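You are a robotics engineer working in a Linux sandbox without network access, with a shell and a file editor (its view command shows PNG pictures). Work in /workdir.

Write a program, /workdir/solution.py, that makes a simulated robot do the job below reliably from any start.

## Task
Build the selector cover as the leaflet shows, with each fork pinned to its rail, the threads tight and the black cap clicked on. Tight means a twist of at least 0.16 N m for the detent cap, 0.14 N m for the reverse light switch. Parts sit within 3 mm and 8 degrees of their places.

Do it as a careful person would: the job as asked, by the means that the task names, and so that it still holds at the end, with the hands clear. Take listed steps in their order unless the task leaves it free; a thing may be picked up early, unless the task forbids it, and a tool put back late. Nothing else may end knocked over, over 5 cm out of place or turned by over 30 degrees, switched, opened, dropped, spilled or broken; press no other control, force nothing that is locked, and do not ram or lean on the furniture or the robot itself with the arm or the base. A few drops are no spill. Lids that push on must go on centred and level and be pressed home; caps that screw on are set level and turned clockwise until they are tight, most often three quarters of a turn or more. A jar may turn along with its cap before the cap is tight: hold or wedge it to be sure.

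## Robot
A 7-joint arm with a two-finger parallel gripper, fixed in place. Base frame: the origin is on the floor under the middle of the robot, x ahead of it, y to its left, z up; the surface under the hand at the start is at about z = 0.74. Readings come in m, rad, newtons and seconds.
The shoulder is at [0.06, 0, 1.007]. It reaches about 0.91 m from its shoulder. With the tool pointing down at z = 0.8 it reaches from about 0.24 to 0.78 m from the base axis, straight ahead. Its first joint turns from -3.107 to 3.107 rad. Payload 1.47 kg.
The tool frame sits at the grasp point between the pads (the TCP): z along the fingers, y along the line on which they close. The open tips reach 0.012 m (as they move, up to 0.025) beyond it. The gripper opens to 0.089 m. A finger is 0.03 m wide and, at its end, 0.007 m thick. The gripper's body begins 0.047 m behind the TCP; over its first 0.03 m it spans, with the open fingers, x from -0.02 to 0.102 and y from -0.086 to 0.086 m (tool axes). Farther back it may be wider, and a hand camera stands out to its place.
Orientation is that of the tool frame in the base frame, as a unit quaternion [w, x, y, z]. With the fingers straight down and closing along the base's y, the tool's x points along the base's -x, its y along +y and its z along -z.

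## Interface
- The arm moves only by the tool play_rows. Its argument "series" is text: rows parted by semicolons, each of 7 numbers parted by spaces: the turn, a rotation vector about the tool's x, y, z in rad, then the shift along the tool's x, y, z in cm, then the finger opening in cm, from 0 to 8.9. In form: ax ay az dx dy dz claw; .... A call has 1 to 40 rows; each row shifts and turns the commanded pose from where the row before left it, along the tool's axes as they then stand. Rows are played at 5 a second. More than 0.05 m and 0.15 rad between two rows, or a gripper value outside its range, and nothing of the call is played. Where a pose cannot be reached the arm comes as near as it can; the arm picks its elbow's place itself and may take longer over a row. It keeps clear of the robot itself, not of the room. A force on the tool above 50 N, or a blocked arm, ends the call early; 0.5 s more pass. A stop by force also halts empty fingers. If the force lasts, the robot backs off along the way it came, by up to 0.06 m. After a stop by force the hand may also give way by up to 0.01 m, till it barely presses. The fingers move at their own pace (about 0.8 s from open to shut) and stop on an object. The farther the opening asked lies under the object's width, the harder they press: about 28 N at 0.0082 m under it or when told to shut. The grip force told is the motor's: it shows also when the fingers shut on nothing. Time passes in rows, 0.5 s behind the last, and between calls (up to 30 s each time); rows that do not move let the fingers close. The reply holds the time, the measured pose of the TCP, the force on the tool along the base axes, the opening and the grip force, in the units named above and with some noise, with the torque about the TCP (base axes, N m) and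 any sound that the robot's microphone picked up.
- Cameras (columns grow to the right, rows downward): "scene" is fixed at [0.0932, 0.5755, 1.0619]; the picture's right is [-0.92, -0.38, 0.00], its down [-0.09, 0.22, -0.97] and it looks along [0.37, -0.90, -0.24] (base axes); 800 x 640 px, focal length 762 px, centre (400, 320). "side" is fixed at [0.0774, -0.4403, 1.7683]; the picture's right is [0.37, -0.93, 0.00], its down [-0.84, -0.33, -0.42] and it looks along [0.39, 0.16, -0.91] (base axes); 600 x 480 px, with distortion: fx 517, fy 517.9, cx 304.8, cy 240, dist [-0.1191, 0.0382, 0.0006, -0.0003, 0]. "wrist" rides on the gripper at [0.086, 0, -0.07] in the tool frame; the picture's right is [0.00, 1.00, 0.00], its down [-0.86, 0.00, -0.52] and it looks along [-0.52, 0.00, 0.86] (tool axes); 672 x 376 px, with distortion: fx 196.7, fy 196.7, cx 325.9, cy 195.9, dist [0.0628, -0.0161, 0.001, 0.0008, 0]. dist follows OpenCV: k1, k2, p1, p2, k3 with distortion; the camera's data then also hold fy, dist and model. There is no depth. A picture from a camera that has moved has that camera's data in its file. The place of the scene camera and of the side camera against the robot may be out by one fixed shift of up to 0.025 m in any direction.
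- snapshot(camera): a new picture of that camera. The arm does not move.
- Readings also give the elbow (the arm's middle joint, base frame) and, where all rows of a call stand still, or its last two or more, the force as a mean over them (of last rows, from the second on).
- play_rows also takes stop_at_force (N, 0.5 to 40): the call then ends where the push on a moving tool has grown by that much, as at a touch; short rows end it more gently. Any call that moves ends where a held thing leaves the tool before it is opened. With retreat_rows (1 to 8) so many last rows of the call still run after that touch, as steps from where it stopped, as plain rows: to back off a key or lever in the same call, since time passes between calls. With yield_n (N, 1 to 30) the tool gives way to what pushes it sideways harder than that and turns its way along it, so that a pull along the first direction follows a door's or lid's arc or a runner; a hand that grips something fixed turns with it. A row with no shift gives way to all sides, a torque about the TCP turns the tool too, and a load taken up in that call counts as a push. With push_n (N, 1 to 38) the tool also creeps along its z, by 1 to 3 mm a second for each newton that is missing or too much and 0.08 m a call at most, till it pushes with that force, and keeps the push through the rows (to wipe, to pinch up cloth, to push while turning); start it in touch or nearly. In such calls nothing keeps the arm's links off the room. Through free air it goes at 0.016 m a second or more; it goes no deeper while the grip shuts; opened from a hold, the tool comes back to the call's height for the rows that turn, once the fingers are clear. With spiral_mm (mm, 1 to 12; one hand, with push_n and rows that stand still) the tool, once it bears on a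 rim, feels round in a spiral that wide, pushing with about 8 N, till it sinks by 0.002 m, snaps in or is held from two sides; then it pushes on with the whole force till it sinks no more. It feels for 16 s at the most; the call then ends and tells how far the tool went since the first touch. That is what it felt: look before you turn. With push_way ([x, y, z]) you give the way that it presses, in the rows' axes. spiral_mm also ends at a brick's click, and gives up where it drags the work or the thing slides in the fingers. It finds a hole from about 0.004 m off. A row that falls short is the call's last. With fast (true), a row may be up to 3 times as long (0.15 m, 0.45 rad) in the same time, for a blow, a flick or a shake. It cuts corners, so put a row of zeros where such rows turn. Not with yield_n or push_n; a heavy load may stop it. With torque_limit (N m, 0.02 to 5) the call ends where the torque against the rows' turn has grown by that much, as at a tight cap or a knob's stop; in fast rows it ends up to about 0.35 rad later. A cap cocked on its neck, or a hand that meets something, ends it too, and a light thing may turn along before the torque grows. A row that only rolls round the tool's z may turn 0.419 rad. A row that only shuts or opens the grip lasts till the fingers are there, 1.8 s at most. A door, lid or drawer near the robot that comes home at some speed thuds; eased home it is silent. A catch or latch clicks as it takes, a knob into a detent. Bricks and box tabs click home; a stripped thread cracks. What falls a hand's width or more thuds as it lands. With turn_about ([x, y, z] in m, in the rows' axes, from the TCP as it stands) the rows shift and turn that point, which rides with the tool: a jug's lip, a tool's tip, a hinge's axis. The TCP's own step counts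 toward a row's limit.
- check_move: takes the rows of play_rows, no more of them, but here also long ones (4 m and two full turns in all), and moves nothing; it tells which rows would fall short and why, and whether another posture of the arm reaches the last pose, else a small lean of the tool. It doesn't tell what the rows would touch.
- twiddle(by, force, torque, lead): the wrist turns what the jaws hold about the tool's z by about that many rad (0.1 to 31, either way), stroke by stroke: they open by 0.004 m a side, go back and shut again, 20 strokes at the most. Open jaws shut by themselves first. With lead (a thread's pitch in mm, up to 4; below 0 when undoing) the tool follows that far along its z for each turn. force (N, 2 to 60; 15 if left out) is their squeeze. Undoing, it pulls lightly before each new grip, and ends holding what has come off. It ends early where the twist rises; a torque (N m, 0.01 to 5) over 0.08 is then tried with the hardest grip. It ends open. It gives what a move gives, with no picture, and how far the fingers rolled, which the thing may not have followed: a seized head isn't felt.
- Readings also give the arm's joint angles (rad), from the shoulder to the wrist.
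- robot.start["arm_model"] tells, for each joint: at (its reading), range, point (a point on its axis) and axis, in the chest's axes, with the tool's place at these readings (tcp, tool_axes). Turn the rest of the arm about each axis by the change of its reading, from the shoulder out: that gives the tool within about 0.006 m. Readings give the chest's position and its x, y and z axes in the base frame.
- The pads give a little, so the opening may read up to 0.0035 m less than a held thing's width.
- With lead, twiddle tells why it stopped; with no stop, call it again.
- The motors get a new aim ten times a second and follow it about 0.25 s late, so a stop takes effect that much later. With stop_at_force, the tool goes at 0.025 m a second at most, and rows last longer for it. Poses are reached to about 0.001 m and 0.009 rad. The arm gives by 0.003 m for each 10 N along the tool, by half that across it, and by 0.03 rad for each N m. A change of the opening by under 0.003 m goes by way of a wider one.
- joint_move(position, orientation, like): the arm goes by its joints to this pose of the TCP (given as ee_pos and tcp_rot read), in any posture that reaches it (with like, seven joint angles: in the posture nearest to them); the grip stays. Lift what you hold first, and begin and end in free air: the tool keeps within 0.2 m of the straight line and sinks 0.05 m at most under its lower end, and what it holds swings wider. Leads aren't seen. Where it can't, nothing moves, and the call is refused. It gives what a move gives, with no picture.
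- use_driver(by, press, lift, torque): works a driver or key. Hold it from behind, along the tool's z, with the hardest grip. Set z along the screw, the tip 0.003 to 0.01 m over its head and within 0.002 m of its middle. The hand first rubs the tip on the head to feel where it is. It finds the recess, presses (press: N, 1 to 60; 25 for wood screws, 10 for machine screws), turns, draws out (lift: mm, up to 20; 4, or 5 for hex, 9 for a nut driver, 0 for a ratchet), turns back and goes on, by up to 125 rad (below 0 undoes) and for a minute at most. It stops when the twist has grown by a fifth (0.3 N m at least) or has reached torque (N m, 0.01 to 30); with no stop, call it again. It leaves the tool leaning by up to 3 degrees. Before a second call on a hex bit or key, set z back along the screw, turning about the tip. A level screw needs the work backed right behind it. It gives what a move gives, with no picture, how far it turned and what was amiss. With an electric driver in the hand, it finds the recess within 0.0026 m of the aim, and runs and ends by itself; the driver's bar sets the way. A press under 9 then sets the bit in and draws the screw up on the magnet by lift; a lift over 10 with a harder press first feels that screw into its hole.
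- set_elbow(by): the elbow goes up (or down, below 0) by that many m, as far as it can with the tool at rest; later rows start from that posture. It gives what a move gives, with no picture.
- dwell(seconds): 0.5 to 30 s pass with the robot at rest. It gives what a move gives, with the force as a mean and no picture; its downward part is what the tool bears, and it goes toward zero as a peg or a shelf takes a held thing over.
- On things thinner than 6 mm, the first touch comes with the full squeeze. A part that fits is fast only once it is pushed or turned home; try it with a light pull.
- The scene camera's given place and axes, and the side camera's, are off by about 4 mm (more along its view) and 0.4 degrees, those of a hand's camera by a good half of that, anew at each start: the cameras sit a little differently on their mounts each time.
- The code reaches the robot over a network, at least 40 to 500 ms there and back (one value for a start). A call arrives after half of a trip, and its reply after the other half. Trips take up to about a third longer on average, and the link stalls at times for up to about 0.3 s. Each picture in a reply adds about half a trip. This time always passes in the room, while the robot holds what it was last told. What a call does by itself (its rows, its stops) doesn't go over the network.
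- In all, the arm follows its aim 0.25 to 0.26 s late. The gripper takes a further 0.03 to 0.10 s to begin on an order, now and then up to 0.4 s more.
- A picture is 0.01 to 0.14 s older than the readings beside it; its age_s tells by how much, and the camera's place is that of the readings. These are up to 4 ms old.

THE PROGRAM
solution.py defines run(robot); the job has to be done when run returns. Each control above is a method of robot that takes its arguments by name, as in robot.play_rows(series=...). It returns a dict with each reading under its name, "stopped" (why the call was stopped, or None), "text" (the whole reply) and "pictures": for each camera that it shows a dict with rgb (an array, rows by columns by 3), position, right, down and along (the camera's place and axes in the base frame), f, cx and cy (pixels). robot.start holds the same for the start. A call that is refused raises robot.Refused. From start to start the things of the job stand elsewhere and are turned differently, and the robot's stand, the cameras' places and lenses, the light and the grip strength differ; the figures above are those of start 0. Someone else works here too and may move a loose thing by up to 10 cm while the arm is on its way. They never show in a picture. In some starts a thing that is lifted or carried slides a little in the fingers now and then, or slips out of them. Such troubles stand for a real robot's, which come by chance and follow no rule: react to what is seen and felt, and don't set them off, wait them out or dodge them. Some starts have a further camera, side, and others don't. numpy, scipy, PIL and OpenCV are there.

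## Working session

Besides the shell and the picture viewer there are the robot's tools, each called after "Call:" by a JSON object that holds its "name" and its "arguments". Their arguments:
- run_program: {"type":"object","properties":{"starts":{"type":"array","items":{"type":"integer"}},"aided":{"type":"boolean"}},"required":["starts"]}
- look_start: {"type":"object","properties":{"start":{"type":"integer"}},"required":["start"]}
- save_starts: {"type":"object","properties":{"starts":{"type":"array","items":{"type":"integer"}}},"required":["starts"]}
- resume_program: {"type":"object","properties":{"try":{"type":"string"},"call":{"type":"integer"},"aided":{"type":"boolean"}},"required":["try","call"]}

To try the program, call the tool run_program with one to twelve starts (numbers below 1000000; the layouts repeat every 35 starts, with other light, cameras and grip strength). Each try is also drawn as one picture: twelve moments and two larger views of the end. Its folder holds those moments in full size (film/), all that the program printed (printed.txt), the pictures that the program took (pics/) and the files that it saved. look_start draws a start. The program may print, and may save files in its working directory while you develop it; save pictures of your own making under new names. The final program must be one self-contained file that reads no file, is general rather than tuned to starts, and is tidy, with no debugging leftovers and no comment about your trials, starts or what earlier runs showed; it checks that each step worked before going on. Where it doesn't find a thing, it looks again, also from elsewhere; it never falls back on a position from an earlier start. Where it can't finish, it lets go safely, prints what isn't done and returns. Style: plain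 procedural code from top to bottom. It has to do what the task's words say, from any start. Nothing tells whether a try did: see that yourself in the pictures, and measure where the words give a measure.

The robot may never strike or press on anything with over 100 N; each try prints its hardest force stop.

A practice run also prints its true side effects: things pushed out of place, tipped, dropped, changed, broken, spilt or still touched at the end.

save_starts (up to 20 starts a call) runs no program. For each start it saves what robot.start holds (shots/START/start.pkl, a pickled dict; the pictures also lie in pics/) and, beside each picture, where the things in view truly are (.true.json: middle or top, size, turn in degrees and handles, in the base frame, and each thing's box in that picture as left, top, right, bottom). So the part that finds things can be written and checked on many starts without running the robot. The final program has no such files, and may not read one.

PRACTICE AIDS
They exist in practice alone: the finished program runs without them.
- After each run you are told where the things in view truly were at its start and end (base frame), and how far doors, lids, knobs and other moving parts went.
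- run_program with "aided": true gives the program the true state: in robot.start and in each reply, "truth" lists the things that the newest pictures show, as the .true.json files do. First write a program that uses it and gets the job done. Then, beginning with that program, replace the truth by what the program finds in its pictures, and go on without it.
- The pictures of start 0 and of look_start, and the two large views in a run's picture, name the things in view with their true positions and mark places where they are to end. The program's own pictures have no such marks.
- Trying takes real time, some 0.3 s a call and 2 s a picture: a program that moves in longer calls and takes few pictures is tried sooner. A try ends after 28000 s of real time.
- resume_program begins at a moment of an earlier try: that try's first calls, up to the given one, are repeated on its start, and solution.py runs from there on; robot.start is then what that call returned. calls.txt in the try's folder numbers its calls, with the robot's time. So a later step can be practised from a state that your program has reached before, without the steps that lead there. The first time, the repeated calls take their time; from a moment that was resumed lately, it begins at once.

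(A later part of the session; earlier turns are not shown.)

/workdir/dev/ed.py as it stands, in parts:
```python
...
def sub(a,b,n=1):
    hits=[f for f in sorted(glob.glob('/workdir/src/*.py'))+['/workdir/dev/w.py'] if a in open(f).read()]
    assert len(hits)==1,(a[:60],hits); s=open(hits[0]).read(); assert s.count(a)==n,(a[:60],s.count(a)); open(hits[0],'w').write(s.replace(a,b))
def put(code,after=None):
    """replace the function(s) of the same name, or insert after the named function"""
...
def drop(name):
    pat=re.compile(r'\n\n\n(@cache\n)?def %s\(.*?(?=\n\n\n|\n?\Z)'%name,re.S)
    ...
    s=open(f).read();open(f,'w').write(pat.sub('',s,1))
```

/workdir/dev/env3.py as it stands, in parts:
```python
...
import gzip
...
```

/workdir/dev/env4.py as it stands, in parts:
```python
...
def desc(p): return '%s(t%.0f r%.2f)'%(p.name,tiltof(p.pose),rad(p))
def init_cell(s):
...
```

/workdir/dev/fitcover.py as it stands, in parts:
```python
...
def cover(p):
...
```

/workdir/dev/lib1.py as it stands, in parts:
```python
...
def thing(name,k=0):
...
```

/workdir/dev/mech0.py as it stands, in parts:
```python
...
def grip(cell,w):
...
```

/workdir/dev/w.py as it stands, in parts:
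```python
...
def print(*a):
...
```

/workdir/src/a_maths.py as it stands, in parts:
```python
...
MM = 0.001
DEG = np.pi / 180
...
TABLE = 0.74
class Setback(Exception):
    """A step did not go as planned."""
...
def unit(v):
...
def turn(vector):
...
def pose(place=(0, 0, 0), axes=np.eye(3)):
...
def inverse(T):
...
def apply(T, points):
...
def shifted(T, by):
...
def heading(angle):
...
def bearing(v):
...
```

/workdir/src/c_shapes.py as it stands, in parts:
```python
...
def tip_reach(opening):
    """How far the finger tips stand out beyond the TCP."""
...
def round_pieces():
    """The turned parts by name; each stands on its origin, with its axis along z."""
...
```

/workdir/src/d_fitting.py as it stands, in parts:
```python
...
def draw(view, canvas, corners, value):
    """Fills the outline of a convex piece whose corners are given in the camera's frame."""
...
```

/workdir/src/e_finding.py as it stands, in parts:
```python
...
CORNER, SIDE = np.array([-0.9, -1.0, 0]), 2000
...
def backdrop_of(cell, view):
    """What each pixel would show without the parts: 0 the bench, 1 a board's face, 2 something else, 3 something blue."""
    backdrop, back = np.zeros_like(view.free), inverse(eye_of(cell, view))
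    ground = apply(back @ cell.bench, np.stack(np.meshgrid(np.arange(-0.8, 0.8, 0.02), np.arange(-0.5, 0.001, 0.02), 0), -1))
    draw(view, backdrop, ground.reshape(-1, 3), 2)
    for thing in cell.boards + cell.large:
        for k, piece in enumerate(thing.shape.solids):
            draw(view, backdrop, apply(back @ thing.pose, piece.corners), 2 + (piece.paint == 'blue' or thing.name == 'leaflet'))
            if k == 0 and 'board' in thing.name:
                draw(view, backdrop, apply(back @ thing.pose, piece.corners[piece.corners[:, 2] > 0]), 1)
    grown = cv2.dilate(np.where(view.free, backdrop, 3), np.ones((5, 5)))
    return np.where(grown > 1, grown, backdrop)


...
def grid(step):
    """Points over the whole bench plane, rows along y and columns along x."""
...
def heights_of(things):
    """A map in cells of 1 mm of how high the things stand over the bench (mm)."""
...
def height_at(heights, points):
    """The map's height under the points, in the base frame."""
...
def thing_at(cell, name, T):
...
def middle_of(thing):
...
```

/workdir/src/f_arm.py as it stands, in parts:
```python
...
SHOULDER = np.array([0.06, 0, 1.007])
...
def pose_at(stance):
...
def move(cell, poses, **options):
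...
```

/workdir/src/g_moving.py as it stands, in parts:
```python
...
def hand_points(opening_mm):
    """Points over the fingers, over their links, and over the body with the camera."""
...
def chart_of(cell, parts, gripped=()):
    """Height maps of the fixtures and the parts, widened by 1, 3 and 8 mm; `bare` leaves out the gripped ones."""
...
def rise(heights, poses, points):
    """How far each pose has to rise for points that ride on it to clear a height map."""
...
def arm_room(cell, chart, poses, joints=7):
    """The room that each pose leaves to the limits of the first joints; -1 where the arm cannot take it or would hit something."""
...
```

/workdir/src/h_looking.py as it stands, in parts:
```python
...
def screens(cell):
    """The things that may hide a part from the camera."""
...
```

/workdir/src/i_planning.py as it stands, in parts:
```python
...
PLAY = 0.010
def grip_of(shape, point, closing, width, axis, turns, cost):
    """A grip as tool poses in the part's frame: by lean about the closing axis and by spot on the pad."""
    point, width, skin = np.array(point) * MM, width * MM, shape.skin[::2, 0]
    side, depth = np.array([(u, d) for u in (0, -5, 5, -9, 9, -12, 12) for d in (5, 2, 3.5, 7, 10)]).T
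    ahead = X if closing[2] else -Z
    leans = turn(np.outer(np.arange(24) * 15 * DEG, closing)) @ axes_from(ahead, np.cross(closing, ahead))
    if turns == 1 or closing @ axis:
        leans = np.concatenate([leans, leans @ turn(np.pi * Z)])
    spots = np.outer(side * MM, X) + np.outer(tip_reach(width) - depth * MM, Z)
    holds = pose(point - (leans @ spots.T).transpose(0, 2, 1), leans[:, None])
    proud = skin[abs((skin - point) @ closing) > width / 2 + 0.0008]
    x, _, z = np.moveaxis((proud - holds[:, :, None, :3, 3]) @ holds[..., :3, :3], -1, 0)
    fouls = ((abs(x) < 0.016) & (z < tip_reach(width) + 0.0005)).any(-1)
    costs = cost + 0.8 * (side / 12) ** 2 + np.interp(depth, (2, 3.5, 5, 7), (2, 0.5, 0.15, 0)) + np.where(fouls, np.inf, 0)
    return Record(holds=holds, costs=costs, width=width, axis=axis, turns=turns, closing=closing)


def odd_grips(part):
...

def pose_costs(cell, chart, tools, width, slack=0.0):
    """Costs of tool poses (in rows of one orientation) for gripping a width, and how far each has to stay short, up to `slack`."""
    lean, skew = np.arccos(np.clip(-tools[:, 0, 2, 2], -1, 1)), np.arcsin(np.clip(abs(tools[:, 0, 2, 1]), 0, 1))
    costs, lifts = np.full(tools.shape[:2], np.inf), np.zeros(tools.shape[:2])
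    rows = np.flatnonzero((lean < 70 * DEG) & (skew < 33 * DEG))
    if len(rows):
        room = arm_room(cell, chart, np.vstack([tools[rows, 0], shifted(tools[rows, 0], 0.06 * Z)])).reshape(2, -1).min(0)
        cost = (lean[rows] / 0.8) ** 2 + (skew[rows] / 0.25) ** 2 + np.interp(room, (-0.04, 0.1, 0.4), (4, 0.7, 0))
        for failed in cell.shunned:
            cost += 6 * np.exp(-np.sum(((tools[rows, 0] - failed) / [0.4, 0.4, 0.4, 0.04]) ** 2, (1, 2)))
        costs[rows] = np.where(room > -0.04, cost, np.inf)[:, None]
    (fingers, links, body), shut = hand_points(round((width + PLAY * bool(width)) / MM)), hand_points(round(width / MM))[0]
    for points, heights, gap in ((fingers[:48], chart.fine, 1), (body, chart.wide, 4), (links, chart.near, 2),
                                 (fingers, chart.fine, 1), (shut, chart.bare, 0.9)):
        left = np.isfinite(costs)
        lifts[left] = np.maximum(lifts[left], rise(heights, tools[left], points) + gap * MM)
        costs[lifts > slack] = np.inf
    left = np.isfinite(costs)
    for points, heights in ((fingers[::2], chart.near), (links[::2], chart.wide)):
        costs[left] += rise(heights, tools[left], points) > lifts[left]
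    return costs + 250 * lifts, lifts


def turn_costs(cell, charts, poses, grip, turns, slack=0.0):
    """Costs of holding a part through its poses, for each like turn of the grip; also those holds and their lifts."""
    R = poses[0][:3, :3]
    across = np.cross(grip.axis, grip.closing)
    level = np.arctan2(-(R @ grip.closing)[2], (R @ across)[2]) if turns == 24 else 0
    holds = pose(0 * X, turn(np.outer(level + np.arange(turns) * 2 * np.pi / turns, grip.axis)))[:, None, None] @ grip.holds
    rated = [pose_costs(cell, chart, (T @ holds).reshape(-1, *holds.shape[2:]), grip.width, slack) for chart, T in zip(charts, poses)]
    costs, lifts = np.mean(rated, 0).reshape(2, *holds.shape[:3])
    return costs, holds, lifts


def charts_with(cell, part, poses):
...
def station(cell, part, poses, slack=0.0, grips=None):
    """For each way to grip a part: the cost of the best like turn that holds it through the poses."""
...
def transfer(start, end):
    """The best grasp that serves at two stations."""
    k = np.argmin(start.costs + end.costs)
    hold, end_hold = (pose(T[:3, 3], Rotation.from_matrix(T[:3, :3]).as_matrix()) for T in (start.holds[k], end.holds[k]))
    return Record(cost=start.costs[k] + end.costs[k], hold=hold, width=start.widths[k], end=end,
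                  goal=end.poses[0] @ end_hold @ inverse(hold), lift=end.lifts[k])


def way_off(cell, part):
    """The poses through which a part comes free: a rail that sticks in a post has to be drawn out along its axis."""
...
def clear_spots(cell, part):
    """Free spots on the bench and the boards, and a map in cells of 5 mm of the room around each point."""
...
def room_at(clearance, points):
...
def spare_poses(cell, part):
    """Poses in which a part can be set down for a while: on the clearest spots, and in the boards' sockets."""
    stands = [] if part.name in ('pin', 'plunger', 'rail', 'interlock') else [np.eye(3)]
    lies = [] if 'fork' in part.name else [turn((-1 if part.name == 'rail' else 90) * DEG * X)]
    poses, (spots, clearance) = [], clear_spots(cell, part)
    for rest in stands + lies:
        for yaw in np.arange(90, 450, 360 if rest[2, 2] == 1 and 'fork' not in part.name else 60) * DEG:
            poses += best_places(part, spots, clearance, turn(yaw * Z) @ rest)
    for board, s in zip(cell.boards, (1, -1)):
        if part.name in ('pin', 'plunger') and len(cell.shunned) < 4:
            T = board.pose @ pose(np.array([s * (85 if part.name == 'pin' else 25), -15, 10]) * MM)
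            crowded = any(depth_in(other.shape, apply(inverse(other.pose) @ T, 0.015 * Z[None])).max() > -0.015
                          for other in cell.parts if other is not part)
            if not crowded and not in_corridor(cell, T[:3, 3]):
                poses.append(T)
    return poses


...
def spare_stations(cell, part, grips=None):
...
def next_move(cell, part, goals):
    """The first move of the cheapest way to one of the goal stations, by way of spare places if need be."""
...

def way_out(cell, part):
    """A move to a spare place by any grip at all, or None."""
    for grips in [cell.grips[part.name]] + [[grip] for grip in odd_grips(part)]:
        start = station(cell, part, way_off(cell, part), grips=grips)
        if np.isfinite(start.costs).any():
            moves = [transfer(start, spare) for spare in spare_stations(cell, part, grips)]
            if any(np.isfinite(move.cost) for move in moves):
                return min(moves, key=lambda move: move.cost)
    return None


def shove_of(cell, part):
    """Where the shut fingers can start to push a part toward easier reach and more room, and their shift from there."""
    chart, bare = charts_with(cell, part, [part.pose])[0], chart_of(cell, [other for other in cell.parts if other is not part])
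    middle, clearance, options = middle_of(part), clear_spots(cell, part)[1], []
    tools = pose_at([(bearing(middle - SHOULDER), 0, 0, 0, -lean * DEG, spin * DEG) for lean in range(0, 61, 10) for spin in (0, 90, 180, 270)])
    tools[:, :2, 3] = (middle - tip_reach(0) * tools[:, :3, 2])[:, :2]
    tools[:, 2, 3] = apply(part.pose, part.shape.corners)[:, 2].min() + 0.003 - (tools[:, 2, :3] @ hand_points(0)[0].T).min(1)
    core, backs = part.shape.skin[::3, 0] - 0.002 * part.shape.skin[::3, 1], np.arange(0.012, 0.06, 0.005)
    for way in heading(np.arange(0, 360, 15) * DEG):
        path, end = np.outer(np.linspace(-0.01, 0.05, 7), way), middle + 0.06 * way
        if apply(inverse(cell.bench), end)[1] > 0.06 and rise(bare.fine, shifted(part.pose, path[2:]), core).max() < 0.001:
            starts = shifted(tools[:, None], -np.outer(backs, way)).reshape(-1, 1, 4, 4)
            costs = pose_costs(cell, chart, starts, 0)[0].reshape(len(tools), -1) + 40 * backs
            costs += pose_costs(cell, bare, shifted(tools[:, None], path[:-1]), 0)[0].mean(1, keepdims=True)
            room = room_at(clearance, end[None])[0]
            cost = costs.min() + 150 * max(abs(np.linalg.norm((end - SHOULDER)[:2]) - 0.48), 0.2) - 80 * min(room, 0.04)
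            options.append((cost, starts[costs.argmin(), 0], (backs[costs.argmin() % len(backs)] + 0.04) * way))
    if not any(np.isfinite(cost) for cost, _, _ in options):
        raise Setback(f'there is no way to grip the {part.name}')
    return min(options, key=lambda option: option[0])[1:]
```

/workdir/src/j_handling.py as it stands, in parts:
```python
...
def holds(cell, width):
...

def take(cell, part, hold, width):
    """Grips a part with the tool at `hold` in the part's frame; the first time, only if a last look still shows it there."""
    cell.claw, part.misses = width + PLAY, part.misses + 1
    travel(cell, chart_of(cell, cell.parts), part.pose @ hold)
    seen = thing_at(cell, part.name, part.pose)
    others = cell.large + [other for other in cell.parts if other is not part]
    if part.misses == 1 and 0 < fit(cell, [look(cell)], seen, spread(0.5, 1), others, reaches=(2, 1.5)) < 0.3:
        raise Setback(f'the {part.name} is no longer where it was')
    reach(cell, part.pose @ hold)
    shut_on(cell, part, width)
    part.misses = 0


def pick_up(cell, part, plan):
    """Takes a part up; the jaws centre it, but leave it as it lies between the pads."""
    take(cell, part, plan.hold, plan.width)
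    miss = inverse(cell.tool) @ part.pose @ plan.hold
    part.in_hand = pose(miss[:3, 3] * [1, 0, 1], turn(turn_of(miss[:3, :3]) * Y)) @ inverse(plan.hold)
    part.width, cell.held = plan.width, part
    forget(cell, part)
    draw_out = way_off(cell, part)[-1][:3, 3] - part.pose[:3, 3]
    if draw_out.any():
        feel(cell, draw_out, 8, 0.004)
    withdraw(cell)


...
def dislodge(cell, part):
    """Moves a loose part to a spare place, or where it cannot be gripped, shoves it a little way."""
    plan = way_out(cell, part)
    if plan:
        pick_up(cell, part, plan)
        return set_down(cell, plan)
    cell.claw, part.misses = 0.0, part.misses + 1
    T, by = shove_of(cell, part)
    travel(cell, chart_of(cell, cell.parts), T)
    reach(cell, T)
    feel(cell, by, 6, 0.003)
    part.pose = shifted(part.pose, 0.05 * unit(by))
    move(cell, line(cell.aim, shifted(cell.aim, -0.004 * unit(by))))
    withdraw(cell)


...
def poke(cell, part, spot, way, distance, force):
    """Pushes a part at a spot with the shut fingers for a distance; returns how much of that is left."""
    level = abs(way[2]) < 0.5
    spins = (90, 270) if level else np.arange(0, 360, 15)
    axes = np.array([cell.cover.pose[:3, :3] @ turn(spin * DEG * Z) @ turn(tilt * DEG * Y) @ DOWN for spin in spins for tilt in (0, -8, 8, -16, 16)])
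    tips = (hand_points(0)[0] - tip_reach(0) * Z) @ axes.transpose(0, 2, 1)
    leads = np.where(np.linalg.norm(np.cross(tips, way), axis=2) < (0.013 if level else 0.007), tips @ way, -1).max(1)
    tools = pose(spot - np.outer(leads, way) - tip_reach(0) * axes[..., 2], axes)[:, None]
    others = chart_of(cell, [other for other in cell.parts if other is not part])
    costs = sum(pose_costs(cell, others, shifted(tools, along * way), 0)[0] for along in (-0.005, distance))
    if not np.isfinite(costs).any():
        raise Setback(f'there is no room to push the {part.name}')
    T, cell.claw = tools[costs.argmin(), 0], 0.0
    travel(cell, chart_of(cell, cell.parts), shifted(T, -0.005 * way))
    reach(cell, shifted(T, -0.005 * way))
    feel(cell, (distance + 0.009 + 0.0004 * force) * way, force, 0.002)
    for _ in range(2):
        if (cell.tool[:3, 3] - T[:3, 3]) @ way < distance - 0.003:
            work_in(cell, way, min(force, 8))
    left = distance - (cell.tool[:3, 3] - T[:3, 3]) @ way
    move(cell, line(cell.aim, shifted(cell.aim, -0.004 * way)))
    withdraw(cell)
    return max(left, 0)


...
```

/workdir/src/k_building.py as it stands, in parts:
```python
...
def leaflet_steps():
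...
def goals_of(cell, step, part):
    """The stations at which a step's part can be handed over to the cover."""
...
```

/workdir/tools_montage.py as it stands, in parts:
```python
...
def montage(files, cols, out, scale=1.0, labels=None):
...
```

View /workdir/tmp/a.png

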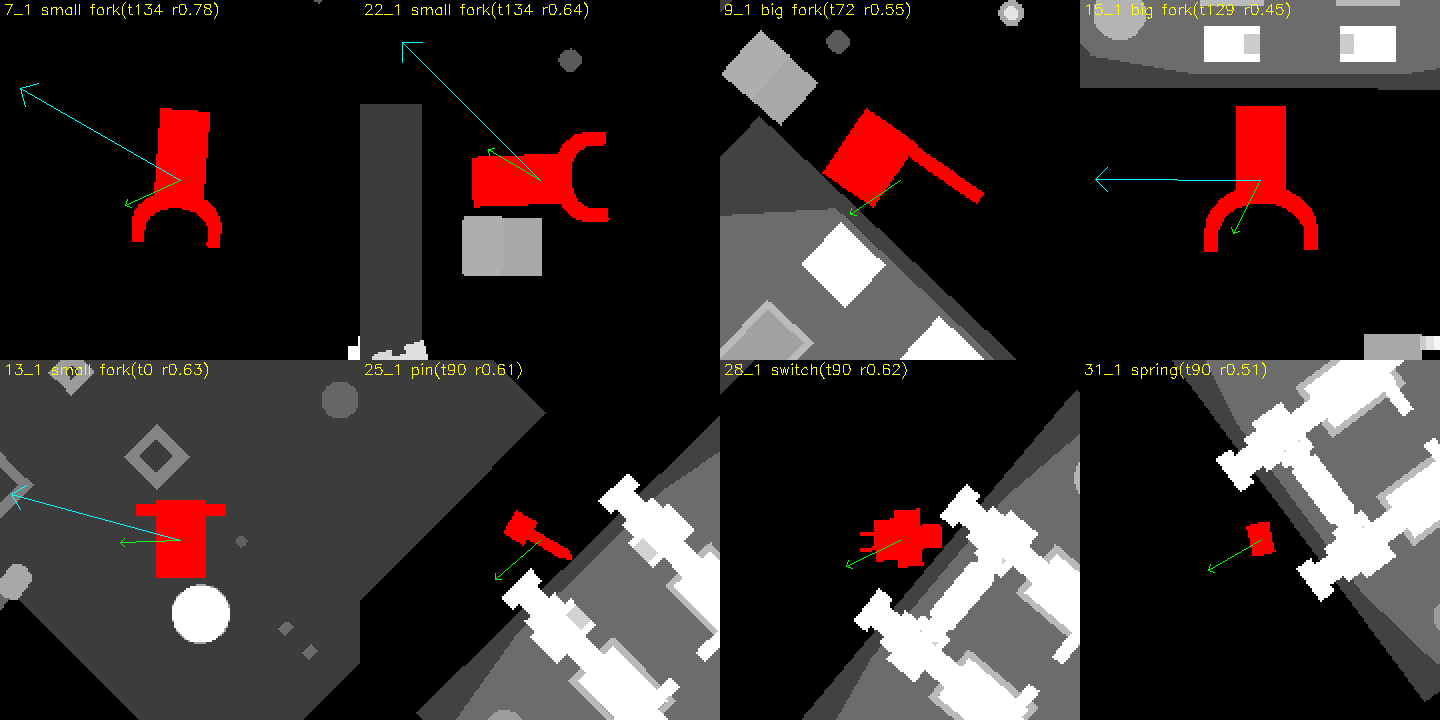

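```bash
cd /workdir && python - <<'EOF'
exec(open('/workdir/dev/ed.py').read())
sub("""    lies = [] if 'fork' in part.name else [turn((-1 if part.name == 'rail' else 90) * DEG * X)]
""","""    lies, up = [turn((-1 if part.name == 'rail' else 90) * DEG * X)], part.pose[2, :3]
    if 'fork' in part.name:
        lies = [turn(tilt * unit(np.cross(up, Z))) for tilt in (35 * DEG, np.arccos(min(up[2], 1))) if up[2] < -0.2]
""")
EOF
cat > dev/mc.py <<'EOF'
# mc.py SEED N : random drops -> tmp/mc/SEED.pkl (cases) 
exec(open('/workdir/dev/env4.py').read())
from scipy.spatial import ConvexHull
def rest_pose(shape,rng,d):
    hull=ConvexHull(shape.corners);com=shape.skin[:,0].mean(0);E=hull.equations
    for _ in range(50):
        k=np.argmin(np.where(E[:,:3]@d>1e-6,-(E[:,:3]@com+E[:,3])/np.maximum(E[:,:3]@d,1e-6),np.inf));n=E[k,:3]
        if n@d>1-1e-7: break
        d=n
    return turn(rng.uniform(0,7)*Z)@Rotation.align_vectors([-Z],[n])[0].as_matrix()
def case(seed):
    rng=np.random.default_rng(seed);cell=init_cell(int(rng.integers(35)));steps=leaflet_steps();k=int(rng.integers(15))
    for st in steps[:k]:
        P=[p for p in cell.parts if p.name==st.name and not p.placed]
        if not P: cell.parts.append(thing_at(cell,st.name,np.eye(4)));P=cell.parts[-1:]
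        P[0].pose=cell.cover.pose@st.seat;P[0].placed=True
    P=[p for p in cell.parts if p.name==steps[k].name and not p.placed]
    if not P: return case(seed+100000)
    part=P[0];a,b=middle_of(part),(cell.cover.pose@steps[k].seat)[:3,3];f=np.clip(rng.uniform(-0.25,1.4),0,1)
    near=a+f*(b-a);R=rest_pose(part.shape,rng,unit(rng.normal(size=3)-Z*1.2*('fork' in part.name)))
    chart=chart_of(cell,[p for p in cell.parts if p is not part])
    for n in range(3000):
        xy=near+min(0.2,0.05+n*0.0001)*np.sqrt(rng.uniform())*heading(rng.uniform(0,7));level=height_at(chart.fine,xy[None])[0]
        T=pose((xy-R@part.shape.middle)*[1,1,0]+(level-(part.shape.corners@R[2]).min())*Z,R)
        if level<TABLE+0.02 and rise(chart.fine,T[None],part.shape.skin[:,0])[0]<0.0005 and apply(inverse(cell.bench),xy)[1]>0.02: break
    part.pose=T;cell.aim=pose_at([0,0.4,1,0,0,0]);return cell,part,steps[k]
def verdict(cell,part,step):
    if np.isfinite(next_move(cell,part,goals_of(cell,step,part)).cost): return 'plan'
    if way_out(cell,part): return 'out'
    try: shove_of(cell,part);return 'shove'
    except Setback: return 'NONE'
if sys.argv[0].endswith('mc.py'):
    from collections import Counter
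    C=Counter()
    for seed in eval(sys.argv[1]):
        cell,part,step=case(seed);t=time.time();v=verdict(cell,part,step);on=apply(part.pose,part.shape.corners)[:,2].min()-TABLE
        C[v,'cover' if on>0.0105 else 'board' if on>0.005 else 'bench']+=1
        if v in('NONE','shove'): print(seed,v,desc(part),'z%.0f t%.0f;'%(on*1000,time.time()-t),end=' ',flush=True)
    print('\n',sorted(C.items()))
EOF
(OMP_NUM_THREADS=1 timeout 550 python dev/mc.py "range(0,90)" > tmp/o1 2>&1 & OMP_NUM_THREADS=1 timeout 550 python dev/mc.py "range(90,180)" > tmp/o2 2>&1; wait; cat tmp/o1 tmp/o2; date)
```

```text
5 NONE cap(t180 r0.41) z18 t27; 6 shove plunger(t90 r0.74) z0 t3; 8 NONE pin(t78 r0.63) z18 t1; 11 shove small fork(t78 r0.72) z10 t5; 15 NONE spring(t90 r0.70) z18 t1; 19 NONE interlock(t90 r0.54) z18 t1; 35 NONE pin(t90 r0.68) z0 t1; 37 NONE spring(t90 r0.73) z18 t1; 39 NONE plunger(t90 r0.56) z18 t1; 40 NONE spring(t90 r0.63) z18 t1; 48 NONE pin(t90 r0.64) z18 t1; 53 NONE big fork(t0 r0.62) z18 t1; 58 NONE pin(t78 r0.51) z18 t1; 61 shove pin(t90 r0.51) z18 t1; 62 NONE spring(t0 r0.61) z18 t2; 63 NONE plunger(t90 r0.61) z18 t1; 69 NONE plunger(t90 r0.50) z18 t2; 70 NONE pin(t90 r0.46) z18 t1; 74 shove switch(t90 r0.44) z18 t2; 78 NONE interlock(t90 r0.63) z18 t1; 85 NONE big fork(t72 r0.34) z18 t0; 
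 [(('NONE', 'bench'), 1), (('NONE', 'cover'), 16), (('out', 'bench'), 3), (('out', 'cover'), 4), (('plan', 'bench'), 23), (('plan', 'board'), 26), (('plan', 'cover'), 13), (('shove', 'bench'), 1), (('shove', 'board'), 1), (('shove', 'cover'), 2)]
90 NONE pin(t78 r0.49) z18 t1; 91 NONE pin(t90 r0.71) z18 t1; 95 NONE plunger(t90 r0.66) z0 t2; 102 NONE rail(t90 r0.59) z18 t1; 105 NONE spring(t90 r0.50) z18 t2; 108 NONE cap(t91 r0.55) z18 t2; 109 shove plunger(t90 r0.72) z0 t2; 112 NONE small fork(t0 r0.58) z18 t1; 113 shove small fork(t90 r0.56) z10 t5; 115 NONE spring(t90 r0.64) z0 t2; 136 shove small fork(t90 r0.44) z0 t4; 139 NONE interlock(t90 r0.53) z18 t1; 143 NONE interlock(t90 r0.60) z18 t1; 148 NONE spring(t90 r0.58) z18 t2; 150 NONE big fork(t90 r0.64) z18 t5; 154 NONE plunger(t90 r0.67) z0 t2; 158 shove breather(t90 r0.51) z18 t2; 160 NONE plunger(t90 r0.67) z18 t1; 162 shove small fork(t90 r0.53) z0 t6; 165 shove interlock(t90 r0.51) z0 t2; 169 NONE plunger(t90 r0.69) z0 t2; 171 NONE small fork(t78 r0.58) z18 t0; 175 shove plunger(t90 r0.50) z18 t2; 
 [(('NONE', 'bench'), 4), (('NONE', 'cover'), 12), (('out', 'cover'), 3), (('plan', 'bench'), 29), (('plan', 'board'), 21), (('plan', 'cover'), 14), (('shove', 'bench'), 4), (('shove', 'board'), 1), (('shove', 'cover'), 2)]
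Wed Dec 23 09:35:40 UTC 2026
```

```bash
cd /workdir && cat > dev/mcv.py <<'EOF'
exec(open('/workdir/dev/mc.py').read())
def mapview(cell,part,half=70,scale=4):
    H=np.maximum(cell.clutter,heights_of(cell.boards+cell.large+[p for p in cell.parts if p is not part]));img=cv2.cvtColor(np.uint8(np.clip(H*3.+20*(H>0),0,255)),cv2.COLOR_GRAY2BGR)
    img[heights_of([part])>0]=(0,0,255);c=((middle_of(part)-CORNER)[:2]/MM).astype(int)
    return cv2.resize(img[c[1]-half:c[1]+half,c[0]-half:c[0]+half][::-1],None,fx=scale,fy=scale,interpolation=cv2.INTER_NEAREST)
ims=[];lab=[]
for s in sys.argv[1:]:
    cell,p,st=case(int(s));im=mapview(cell,p,50,2);d=unit((SHOULDER-middle_of(p))[:2])*[40,-40];cv2.arrowedLine(im,(100,100),tuple((100+d).astype(int)),(0,255,0));ims.append(im);lab.append(s+' '+desc(p))
montage(ims,7,'/workdir/tmp/a.png',labels=lab)
EOF
python dev/mcv.py 5 8 15 19 35 37 39 40 48 53 58 62 63 69 70 78 85 90 91 95 102 105 108 112 115 139 143 148 150 154 160 169 171
```

```text
(no output)
```

View /workdir/tmp/a.png

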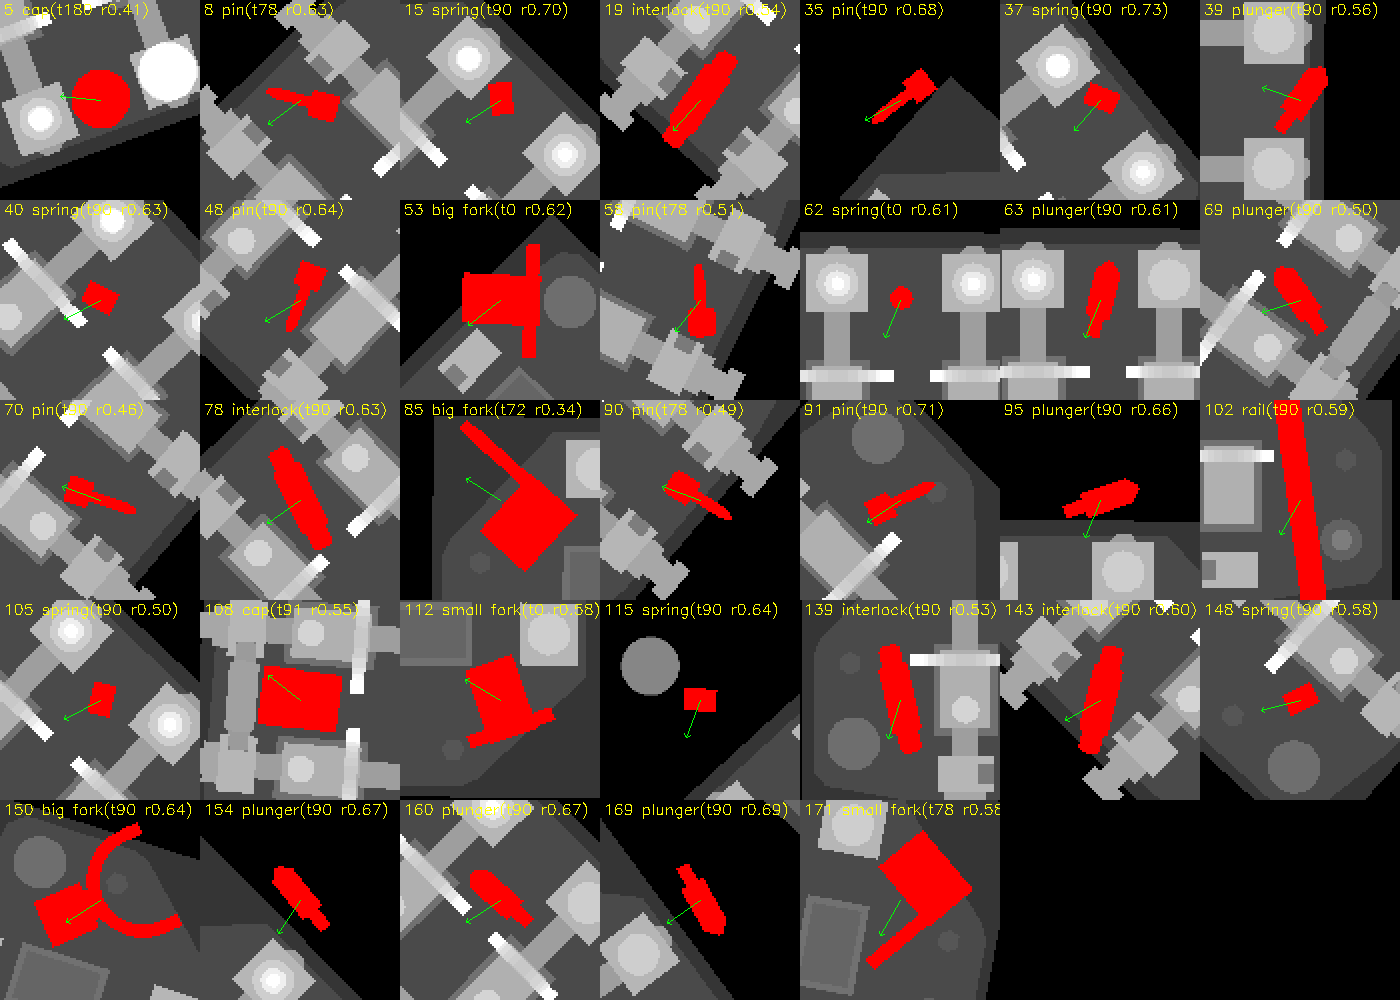

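```bash
cd /workdir && python - <<'EOF'
exec(open('/workdir/dev/ed.py').read())
sub("def pose_costs(cell, chart, tools, width, slack=0.0):","def pose_costs(cell, chart, tools, width=0.0, play=0.0, slack=0.0):")
sub("hand_points(round((width + PLAY * bool(width)) / MM)), hand_points","hand_points(round((width + play) / MM)), hand_points")
sub("""    rated = [pose_costs(cell, chart, (T @ holds).reshape(-1, *holds.shape[2:]), grip.width, slack) for chart, T in zip(charts, poses)]""",
"""    rated = [pose_costs(cell, chart, (T @ holds).reshape(-1, *holds.shape[2:]), grip.width, grip.play, slack)
             for chart, T in zip(charts, poses)]""")
sub("return Record(holds=holds, costs=costs, width=width, axis=axis,","return Record(holds=holds, costs=costs, width=width, play=PLAY, axis=axis,")
sub("hold=hold, width=start.widths[k], end=end,","hold=hold, width=start.widths[k], play=PLAY, end=end,")
sub("shifted(tools, along * way), 0)[0]","shifted(tools, along * way))[0]")
sub("def take(cell, part, hold, width):","def take(cell, part, hold, width, play=PLAY):")
sub("cell.claw, part.misses = width + PLAY, part.misses + 1","cell.claw, part.misses = width + play, part.misses + 1")
sub("""    take(cell, part, plan.hold, plan.width)
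    miss =""","""    take(cell, part, plan.hold, plan.width, plan.play)
    miss =""")
put('''
def way_out(cell, part):
    """A move to a spare place by any grip at all, with the fingers barely open if need be, or None."""
    for play in (PLAY, 0.004):
        for grips in [cell.grips[part.name]] + [[grip] for grip in odd_grips(part)]:
            start = station(cell, part, way_off(cell, part), grips=[Record(**vars(grip) | dict(play=play)) for grip in grips])
            moves = [transfer(start, spare) for spare in spare_stations(cell, part, grips)] if np.isfinite(start.costs).any() else []
            if any(np.isfinite(move.cost) for move in moves):
                return Record(**vars(min(moves, key=lambda move: move.cost)) | dict(play=play))
    return None


def shove_of(cell, part):
    """Where the shut fingers can start to push a part toward easier reach and more room, and their shift from there."""
    chart, bare = charts_with(cell, part, [part.pose])[0], chart_of(cell, [other for other in cell.parts if other is not part])
    skin, clearance, options = apply(part.pose, part.shape.skin[:, 0]), clear_spots(cell, part)[1], []
    middle, low = skin.mean(0), skin[:, 2].min()
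    openness = 0.005 * cv2.distanceTransform(np.uint8(height_at(bare.near, grid(5)) < low + 0.025), cv2.DIST_L2, 5)
    leans = [(0, 0), (0, -0.95)] + [lean * heading(k * np.pi / 4)[:2] for lean in (0.25, 0.6) for k in range(8)]
    tools = pose_at([(bearing(middle - SHOULDER), 0, 0, *lean, k * np.pi / 6) for lean in leans for k in range(12)])
    tools[:, :2, 3] = (middle - tip_reach(0) * tools[:, :3, 2])[:, :2]
    tools[:, 2, 3] = low - (tools[:, 2, :3] @ hand_points(0)[0].T).min(1)
    tools = tools[arm_room(cell, bare, tools) > 0]
    tools = np.vstack([shifted(tools, height * Z) for height in (0.003, 0.007, 0.015) if low + height < middle[2] + 0.002])[:, None]
    core, backs = part.shape.skin[::3, 0] - 0.002 * part.shape.skin[::3, 1], np.arange(0.012, 0.05, 0.005)
    for way in heading(np.arange(0, 360, 20) * DEG):
        path = np.outer(np.arange(-0.01, 0.041, 0.01), way)
        free = np.cumprod(rise(bare.fine, shifted(part.pose, path[2:] + 0.005 * way), core) < 0.001)
        if free.any() and apply(inverse(cell.bench), middle + 0.06 * way)[1] > 0.06:
            starts = pose_costs(cell, chart, shifted(tools, -np.outer(backs, way)))[0] + 40 * backs
            able = np.isfinite(starts).any(1)
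            along = np.maximum.accumulate(pose_costs(cell, bare, shifted(tools[able], path[:-1]))[0], 1)[:, 1:]
            ends = middle + path[2:] + 0.01 * way
            gains = 80 * np.minimum(room_at(clearance, ends), 0.04) + 120 * np.minimum(room_at(openness, ends), 0.06) + np.arange(4)
            gains -= 150 * np.maximum(abs(np.linalg.norm((ends - SHOULDER)[:, :2], axis=1) - 0.48), 0.2)
            for tool, start, costs in zip(tools[able, 0], starts[able], np.where(free, along - gains, np.inf)):
                back = backs[start.argmin()]
                options.append((start.min() + costs.min(), shifted(tool, -back * way), back * way + path[1 + costs.argmin()]))
    if not any(np.isfinite(cost) for cost, _, _ in options):
        raise Setback(f'there is no way to grip the {part.name}')
    return min(options, key=lambda option: option[0])[1:]
''')
sub("""    part.pose = shifted(part.pose, 0.05 * unit(by))
""","""    ahead = (apply(cell.tool, hand_points(0)[0][:48]) @ unit(by)).max() - (apply(part.pose, part.shape.corners) @ unit(by)).min()
    part.pose = shifted(part.pose, max(ahead, 0) * unit(by))
""")
EOF
cat > dev/mc2.py <<'EOF'
exec(open('/workdir/dev/mc.py').read())
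for seed in eval(sys.argv[1]):
    cell,part,step=case(seed);t=time.time();tr=[]
    for _ in range(4):
        if tr and np.isfinite(next_move(cell,part,goals_of(cell,step,part)).cost): tr.append('plan');break
        p=way_out(cell,part)
        if p: tr.append('out%.0f'%(p.play*1000));break
        try: T,by=shove_of(cell,part)
        except Setback: tr.append('NONE');break
        ahead=(apply(shifted(T,by),hand_points(0)[0][:48])@unit(by)).max()-(apply(part.pose,part.shape.corners)@unit(by)).min()
        part.pose=shifted(part.pose,max(ahead,0)*unit(by));tr.append('s%.0f'%(ahead*1000))
        ch=chart_of(cell,[q for q in cell.parts if q is not part]);part.pose=shifted(part.pose,min(0,rise(ch.fine,part.pose[None],part.shape.skin[:,0])[0])*Z)
    print(seed,part.name,*tr,'t%.0f;'%(time.time()-t),end=' ',flush=True)
EOF
(OMP_NUM_THREADS=1 timeout 550 python dev/mc2.py "[5,8,15,19,35,37,39,40,48,53,58,62,63,69,70,78,85,6,11,61,74]" > tmp/o1 2>&1 & OMP_NUM_THREADS=1 timeout 550 python dev/mc2.py "[90,91,95,102,105,108,112,115,139,143,148,150,154,160,169,171,109,113,136,158,162,165,175]" > tmp/o2 2>&1; wait; cat tmp/o1 tmp/o2; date)
```

```text
5 cap NONE t39; 8 pin NONE t1; 15 spring NONE t2; 19 interlock out4 t3; 35 pin s81 plan t5; 37 spring NONE t2; 39 plunger s70 plan t8; 40 spring NONE t2; 48 pin s36 NONE t3; 53 big fork s73 s71 plan t7; 58 pin s66 plan t5; 62 spring NONE t2; 63 plunger s32 NONE t4; 69 plunger NONE t1; 70 pin s34 NONE t3; 78 interlock s42 NONE t3; 85 big fork s71 s74 plan t13; 6 plunger s64 plan t9; 11 small fork s79 s74 plan t17; 61 pin s64 plan t5; 74 switch s75 plan t13; 90 pin s68 plan t6; 91 pin s55 plan t6; 95 plunger s64 s65 plan t11; 102 rail NONE t1; 105 spring NONE t3; 108 cap NONE t2; 112 small fork s71 plan t1; 115 spring NONE t3; 139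 interlock s39 NONE t4; 143 interlock s81 plan t2; 148 spring s24 out10 t6; 150 big fork NONE t5; 154 plunger s74 plan t7; 160 plunger NONE t1; 169 plunger s64 NONE t4; 171 small fork s81 plan t5; 109 plunger out4 t6; 113 small fork s68 s68 s79 s68 t44; 136 small fork s85 plan t12; 158 breather s44 plan t13; 162 small fork s67 s61 s67 s69 t42; 165 interlock out4 t3; 175 plunger s68 plan t3; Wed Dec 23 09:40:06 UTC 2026
```

```bash
cd /workdir && python - <<'EOF'
exec(open('/workdir/dev/ed.py').read())
sub("""    lies, up = [turn((-1 if part.name == 'rail' else 90) * DEG * X)], part.pose[2, :3]
    if 'fork' in part.name:
        lies = [turn(tilt * unit(np.cross(up, Z))) for tilt in (35 * DEG, np.arccos(min(up[2], 1))) if up[2] < -0.2]
""","""    up, fork = part.pose[2, :3], 'fork' in part.name
    lies = [turn(35 * DEG * unit(np.cross(up, Z)))] * int(up[2] < -0.2) if fork else [turn((-1 if part.name == 'rail' else 90) * DEG * X)]
    lies += [part.pose[:3, :3]] * int(up[2] < (0.5 if fork else -0.5))
""")
sub("360 if rest[2, 2] == 1 and 'fork' not in part.name else 60","360 if abs(rest[2, 2]) > 0.9 and part.name in round_pieces() else 60")
put('''
def shove_of(cell, part):
    """Where the shut fingers can start to push a part toward easier reach and more room, and their shift from there."""
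    chart, bare = charts_with(cell, part, [part.pose])[0], chart_of(cell, [other for other in cell.parts if other is not part])
    skin, clearance, options = apply(part.pose, part.shape.skin[:, 0]), clear_spots(cell, part)[1], []
    middle, low = skin.mean(0), skin[:, 2].min()
    openness = 0.005 * cv2.distanceTransform(np.uint8(height_at(bare.near, grid(5)) < low + 0.025), cv2.DIST_L2, 5)
    leans = [(0, 0), (0, -0.95)] + [lean * heading(k * np.pi / 4)[:2] for lean in (0.25, 0.6) for k in range(8)]
    tools = pose_at([(bearing(middle - SHOULDER), 0, 0, *lean, k * np.pi / 6) for lean in leans for k in range(12)])
    tools[:, :2, 3] = (middle - tip_reach(0) * tools[:, :3, 2])[:, :2]
    tools[:, 2, 3] = low - (tools[:, 2, :3] @ hand_points(0)[0].T).min(1)
    tools = np.vstack([shifted(tools, height * Z) for height in (0.003, 0.007, 0.015) if low + height < middle[2] + 0.002])
    core, backs = part.shape.skin[::3, 0] - 0.002 * part.shape.skin[::3, 1], np.arange(0.012, 0.05, 0.004)
    for way in heading(np.arange(0, 360, 20) * DEG):
        path = np.outer(np.arange(0.012, 0.06, 0.011), way)
        free = np.cumprod(rise(bare.fine, shifted(part.pose, path), core) < 0.001) * (apply(inverse(cell.bench), middle + path)[:, 1] > 0.06)
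        if free.any():
            starts = shifted(tools[:, None], -np.outer(backs, way))
            costs = pose_costs(cell, chart, starts)[0] + 100 * backs
            able = np.isfinite(costs).any(1)
            starts, costs = starts[able, costs[able].argmin(1)], costs[able].min(1, keepdims=True)
            costs = costs + np.maximum.accumulate(pose_costs(cell, bare, shifted(starts[:, None], path + 0.004 * way))[0], 1)
            costs += 150 * np.maximum(abs(np.linalg.norm((middle + path - SHOULDER)[:, :2], axis=1) - 0.48), 0.2) - np.arange(len(path))
            costs -= 80 * np.minimum(room_at(clearance, middle + path), 0.04) + 120 * np.minimum(room_at(openness, middle + path), 0.06)
            options += [(row.min(), T, path[row.argmin()] + 0.004 * way) for T, row in zip(starts, np.where(free, costs, np.inf))]
    if not any(np.isfinite(cost) for cost, _, _ in options):
        raise Setback(f'there is no way to grip the {part.name}')
    return min(options, key=lambda option: option[0])[1:]
''')
sub("""    ahead = (apply(cell.tool, hand_points(0)[0][:48]) @ unit(by)).max() - (apply(part.pose, part.shape.corners) @ unit(by)).min()
    part.pose = shifted(part.pose, max(ahead, 0) * unit(by))
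""","""    part.pose = shifted(part.pose, max((cell.tool[:3, 3] - T[:3, 3]) @ unit(by) - 0.004, 0) * unit(by))
""")
EOF
sed -i 's/^        ahead=.*/        ahead=np.linalg.norm(by)-0.004/' dev/mc2.py
(OMP_NUM_THREADS=1 timeout 550 python dev/mc2.py "[5,8,15,19,35,37,39,40,48,53,58,62,63,69,70,78,85,6,11,61,74]" > tmp/o1 2>&1 & OMP_NUM_THREADS=1 timeout 550 python dev/mc2.py "[90,91,95,102,105,108,112,115,139,143,148,150,154,160,169,171,109,113,136,158,162,165,175]" > tmp/o2 2>&1; wait; cat tmp/o1 tmp/o2; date)
```

```text
5 cap out10 t16; 8 pin NONE t1; 15 spring NONE t1; 19 interlock out4 t3; 35 pin s56 plan t5; 37 spring NONE t2; 39 plunger s56 plan t7; 40 spring NONE t1; 48 pin s23 NONE t1; 53 big fork s56 plan t2; 58 pin s56 plan t4; 62 spring s12 NONE t4; 63 plunger s23 s12 NONE t5; 69 plunger NONE t1; 70 pin s12 out4 t4; 78 interlock s12 s12 s12 NONE t6; 85 big fork s56 plan t4; 6 plunger s56 plan t8; 11 small fork out10 t3; 61 pin s56 plan t4; 74 switch s56 plan t11; 90 pin s56 plan t4; 91 pin s12 s12 NONE t3; 95 plunger s56 s56 plan t8; 102 rail NONE t0; 105 spring s12 NONE t7; 108 cap NONE t1; 112 small fork s56 plan t1; 115 spring s12 s56 plan t7; 139 interlock s12 NONE t4; 143 interlock s56 plan t1; 148 spring s12 NONE t4; 150 big fork out10 t3; 154 plunger s56 out10 t3; 160 plunger NONE t1; 169 plunger s56 plan t7; 171 small fork s56 plan t5; 109 plunger out4 t4; 113 small fork out10 t3; 136 small fork out10 t2; 158 breather s56 plan t10; 162 small fork out10 t3; 165 interlock out4 t3; 175 plunger s56 plan t2; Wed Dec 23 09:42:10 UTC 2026
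```

```bash
cd /workdir && cat > tmp/mc3.py <<'EOF'
exec(open('/workdir/dev/mc.py').read())
import re
src=re.search(r'def pose_costs.*?(?=\n\n\n)',open('/workdir/src/i_planning.py').read(),re.S).group(0)
exec(src.replace("(body, chart.wide, 4), (links, chart.near, 2)","(body, chart.near, 1), (links, chart.fine, 1)"))
exec(open('/workdir/dev/mc2.py').read().split('\n',1)[1])
EOF
(OMP_NUM_THREADS=1 timeout 550 python tmp/mc3.py "[8,15,37,40,48,62,63,69]" > tmp/o1 2>&1 & OMP_NUM_THREADS=1 timeout 550 python tmp/mc3.py "[78,91,102,105,108,139,148,160]" > tmp/o2 2>&1; wait; cat tmp/o1 tmp/o2; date)
```

```text
8 pin NONE t1; 15 spring NONE t2; 37 spring NONE t1; 40 spring NONE t1; 48 pin s12 NONE t2; 62 spring s23 NONE t5; 63 plunger s23 s12 NONE t4; 69 plunger NONE t1; 78 interlock s12 s12 s12 NONE t5; 91 pin s12 s12 NONE t4; 102 rail NONE t0; 105 spring s12 s12 NONE t6; 108 cap NONE t1; 139 interlock s12 NONE t3; 148 spring s12 NONE t4; 160 plunger NONE t1; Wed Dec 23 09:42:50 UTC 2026
```

```bash
cd /workdir && python - <<'EOF'
exec(open('/workdir/dev/ed.py').read())
sub('''0 the bench, 1 a board's face, 2 something else''','''0 the bench, 1 a broad grey face, 2 something else''')
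sub('''"""What each pixel would show without the parts:''','''"""What each pixel would show without the loose parts:''')
sub("""    for thing in cell.boards + cell.large:
        for k, piece""","""    for thing in cell.boards + screens(cell):
        for k, piece""")
sub("""            if k == 0 and 'board' in thing.name:
                draw(view, backdrop, apply(back @ thing.pose, piece.corners[piece.corners[:, 2] > 0]), 1)""","""            if (thing.name, k) in (('left board', 0), ('right board', 0), ('cover', 1)):
                draw(view, backdrop, apply(back @ thing.pose, piece.corners[piece.corners[:, 2] > piece.corners[:, 2].mean()]), 1)""")
EOF
grep -n "screens(" src/*.py; cat dev/t5.py; python tmp/x138.py
```

```text
src/e_finding.py:38:    for thing in cell.boards + screens(cell):
src/h_looking.py:21:def screens(cell):
exec(open('/workdir/dev/env2.py').read())
ims=[];lab=[];os.makedirs('/workdir/tmp/found',exist_ok=True)
for s in map(int,sys.argv[1:]):
    cell,V=mock(s);t2=time.time();T=truth(s%35);msg=[];big=cell.large
    found,patches=find_parts(cell,V,cell.places,[n for n,c in COUNTS.items() for _ in range(c)],big)
    t3=time.time()
    pickle.dump([(f.name,f.pose,f.merit) for f in found],open(f'/workdir/tmp/found/{s}.pkl','wb'))
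    for t in T:
        name=NAMES.get(t['name'])
        if name in(None,'cover'): continue
        c=[(np.linalg.norm(middle_of(th)-t['centre']),th) for th in found if th.name==name]
        d,th=min(c,key=lambda x:x[0]) if c else (1,None)
        tilt=np.arccos(np.clip(th.pose[2,2],-1,1))/DEG if th else 0
        ok=d<(0.005 if name=='rail' else 0.003) and (abs(tilt-t['tilt'])<(25 if name=='spring' else 10) or name=='interlock' or (name=='spring' and tilt>160) or (name=='rail' and abs(180-tilt-t['tilt'])<10))
        if ok: continue
        R=turn(t['yaw']*DEG*Z)@(turn(np.pi/2*Y) if name=='interlock' else np.eye(3));u=thing_at(cell,name,pose(np.array(t['centre'])-R@SHAPES[name].middle,R));weigh(cell,V,u,big,spread(3,12))
        near=nearest_views(cell,V,np.array(t['centre']),4,big)
        msg.append('\n    %s tilt %d/%d d %.0f m %.2f | true m %.2f'%(name,t['tilt'],tilt,d*1000,th.merit if th else 0,u.merit))
        for v in near[:2]:
            px=pixels_of(cell,v,np.array(t['centre']));x,y=np.clip(px-45,0,[672-90,376-90]).astype(int)
            ims.append(overlay(cell,v,[th if d<0.03 else u],2,box_=(x,y,x+90,y+90),draw=d<0.03));lab.append('%d %s'%(s,name))
    print(s,len(V),'t %.1f'%(t3-t2),'left',sum(len(p.places)>4 for p in patches),'low',[(f.name,round(float(f.merit),2)) for f in found if f.merit<0.5],''.join(msg),flush=True)
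if ims: montage(ims,8,'/workdir/tmp/m%s.png'%sys.argv[1],labels=lab)
1.469031810760498 [] 34 [{'grey': 11, 'steel': 11, 'black': 0, 'gold': 0, 'red': 0, 'navy': 0, 'green': 0}, {'grey': 0, 'steel': 5, 'black': 0, 'gold': 0, 'red': 0, 'navy': 0, 'green': 0}, {'grey': 5, 'steel': 5, 'black': 0, 'gold': 0, 'red': 0, 'navy': 0, 'green': 0}]
pin(t89 r0.57) 0.5056917949841775 [ 41.1 -25.6  57.9]
9.192072310927609 True
[  -2.6 -115.1  -10. ]
[-2.6 14.5 -0. ] 4 True
17 933 0.14809813368084213
```

```bash
cd /workdir && python - <<'EOF'
exec(open('/workdir/dev/ed.py').read())
drop('screens')
sub("""    for thing in cell.boards + screens(cell):""","""    for thing in cell.boards + cell.large + [part for part in cell.parts if part.placed]:""")
EOF
(OMP_NUM_THREADS=1 timeout 550 python dev/t5.py 12 13 16 70 71 75 77 > tmp/o1 2>&1 & OMP_NUM_THREADS=1 timeout 550 python dev/t5.py 134 137 138 139 165 115 78 79 > tmp/o2 2>&1; wait; cat tmp/o1 tmp/o2; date)
```

```text
12 21 t 21.1 left 39 low [] 
    small fork tilt 0/0 d 1000 m 0.00 | true m 0.39
13 25 t 21.1 left 36 low [] 
    small fork tilt 0/0 d 1000 m 0.00 | true m 0.22
16 29 t 20.6 left 27 low [('cap', 0.5), ('cap', 0.49), ('rail', 0.49), ('plunger', 0.49), ('plunger', 0.47)] 
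    switch tilt 0/0 d 1000 m 0.00 | true m 0.20
70 22 t 14.0 left 12 low [] 
71 23 t 22.7 left 35 low [] 
75 20 t 18.4 left 25 low [('switch', 0.5)] 
77 26 t 16.1 left 34 low [] 
134 25 t 22.9 left 30 low [] 
137 20 t 15.1 left 29 low [] 
138 27 t 20.2 left 29 low [('switch', 0.5)] 
139 26 t 25.2 left 81 low [('switch', 0.49), ('plunger', 0.5)] 
    rail tilt 2/178 d 660 m 0.56 | true m 0.39
    cap tilt 91/0 d 775 m 0.68 | true m 0.13
165 21 t 17.5 left 45 low [] 
115 26 t 16.7 left 31 low [('spring', 0.42)] 
78 27 t 15.6 left 33 low [('pin', 0.41)] 
79 24 t 16.9 left 29 low [] 
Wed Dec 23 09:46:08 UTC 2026
```

```bash
cd /workdir && python - <<'EOF'
import cv2,numpy as np
a=cv2.imread('/workdir/tmp/m12.png');b=cv2.imread('/workdir/tmp/m134.png')
w=max(a.shape[1],b.shape[1]);pad=lambda x:np.pad(x,((0,0),(0,w-x.shape[1]),(0,0)))
cv2.imwrite('/workdir/tmp/a.png',np.vstack([pad(a),pad(b)]))
EOF
diff -rq src tmp/src_bak7
```

```text
Files src/e_finding.py and tmp/src_bak7/e_finding.py differ
Files src/h_looking.py and tmp/src_bak7/h_looking.py differ
Files src/i_planning.py and tmp/src_bak7/i_planning.py differ
Files src/j_handling.py and tmp/src_bak7/j_handling.py differ
Files src/k_building.py and tmp/src_bak7/k_building.py differ
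```

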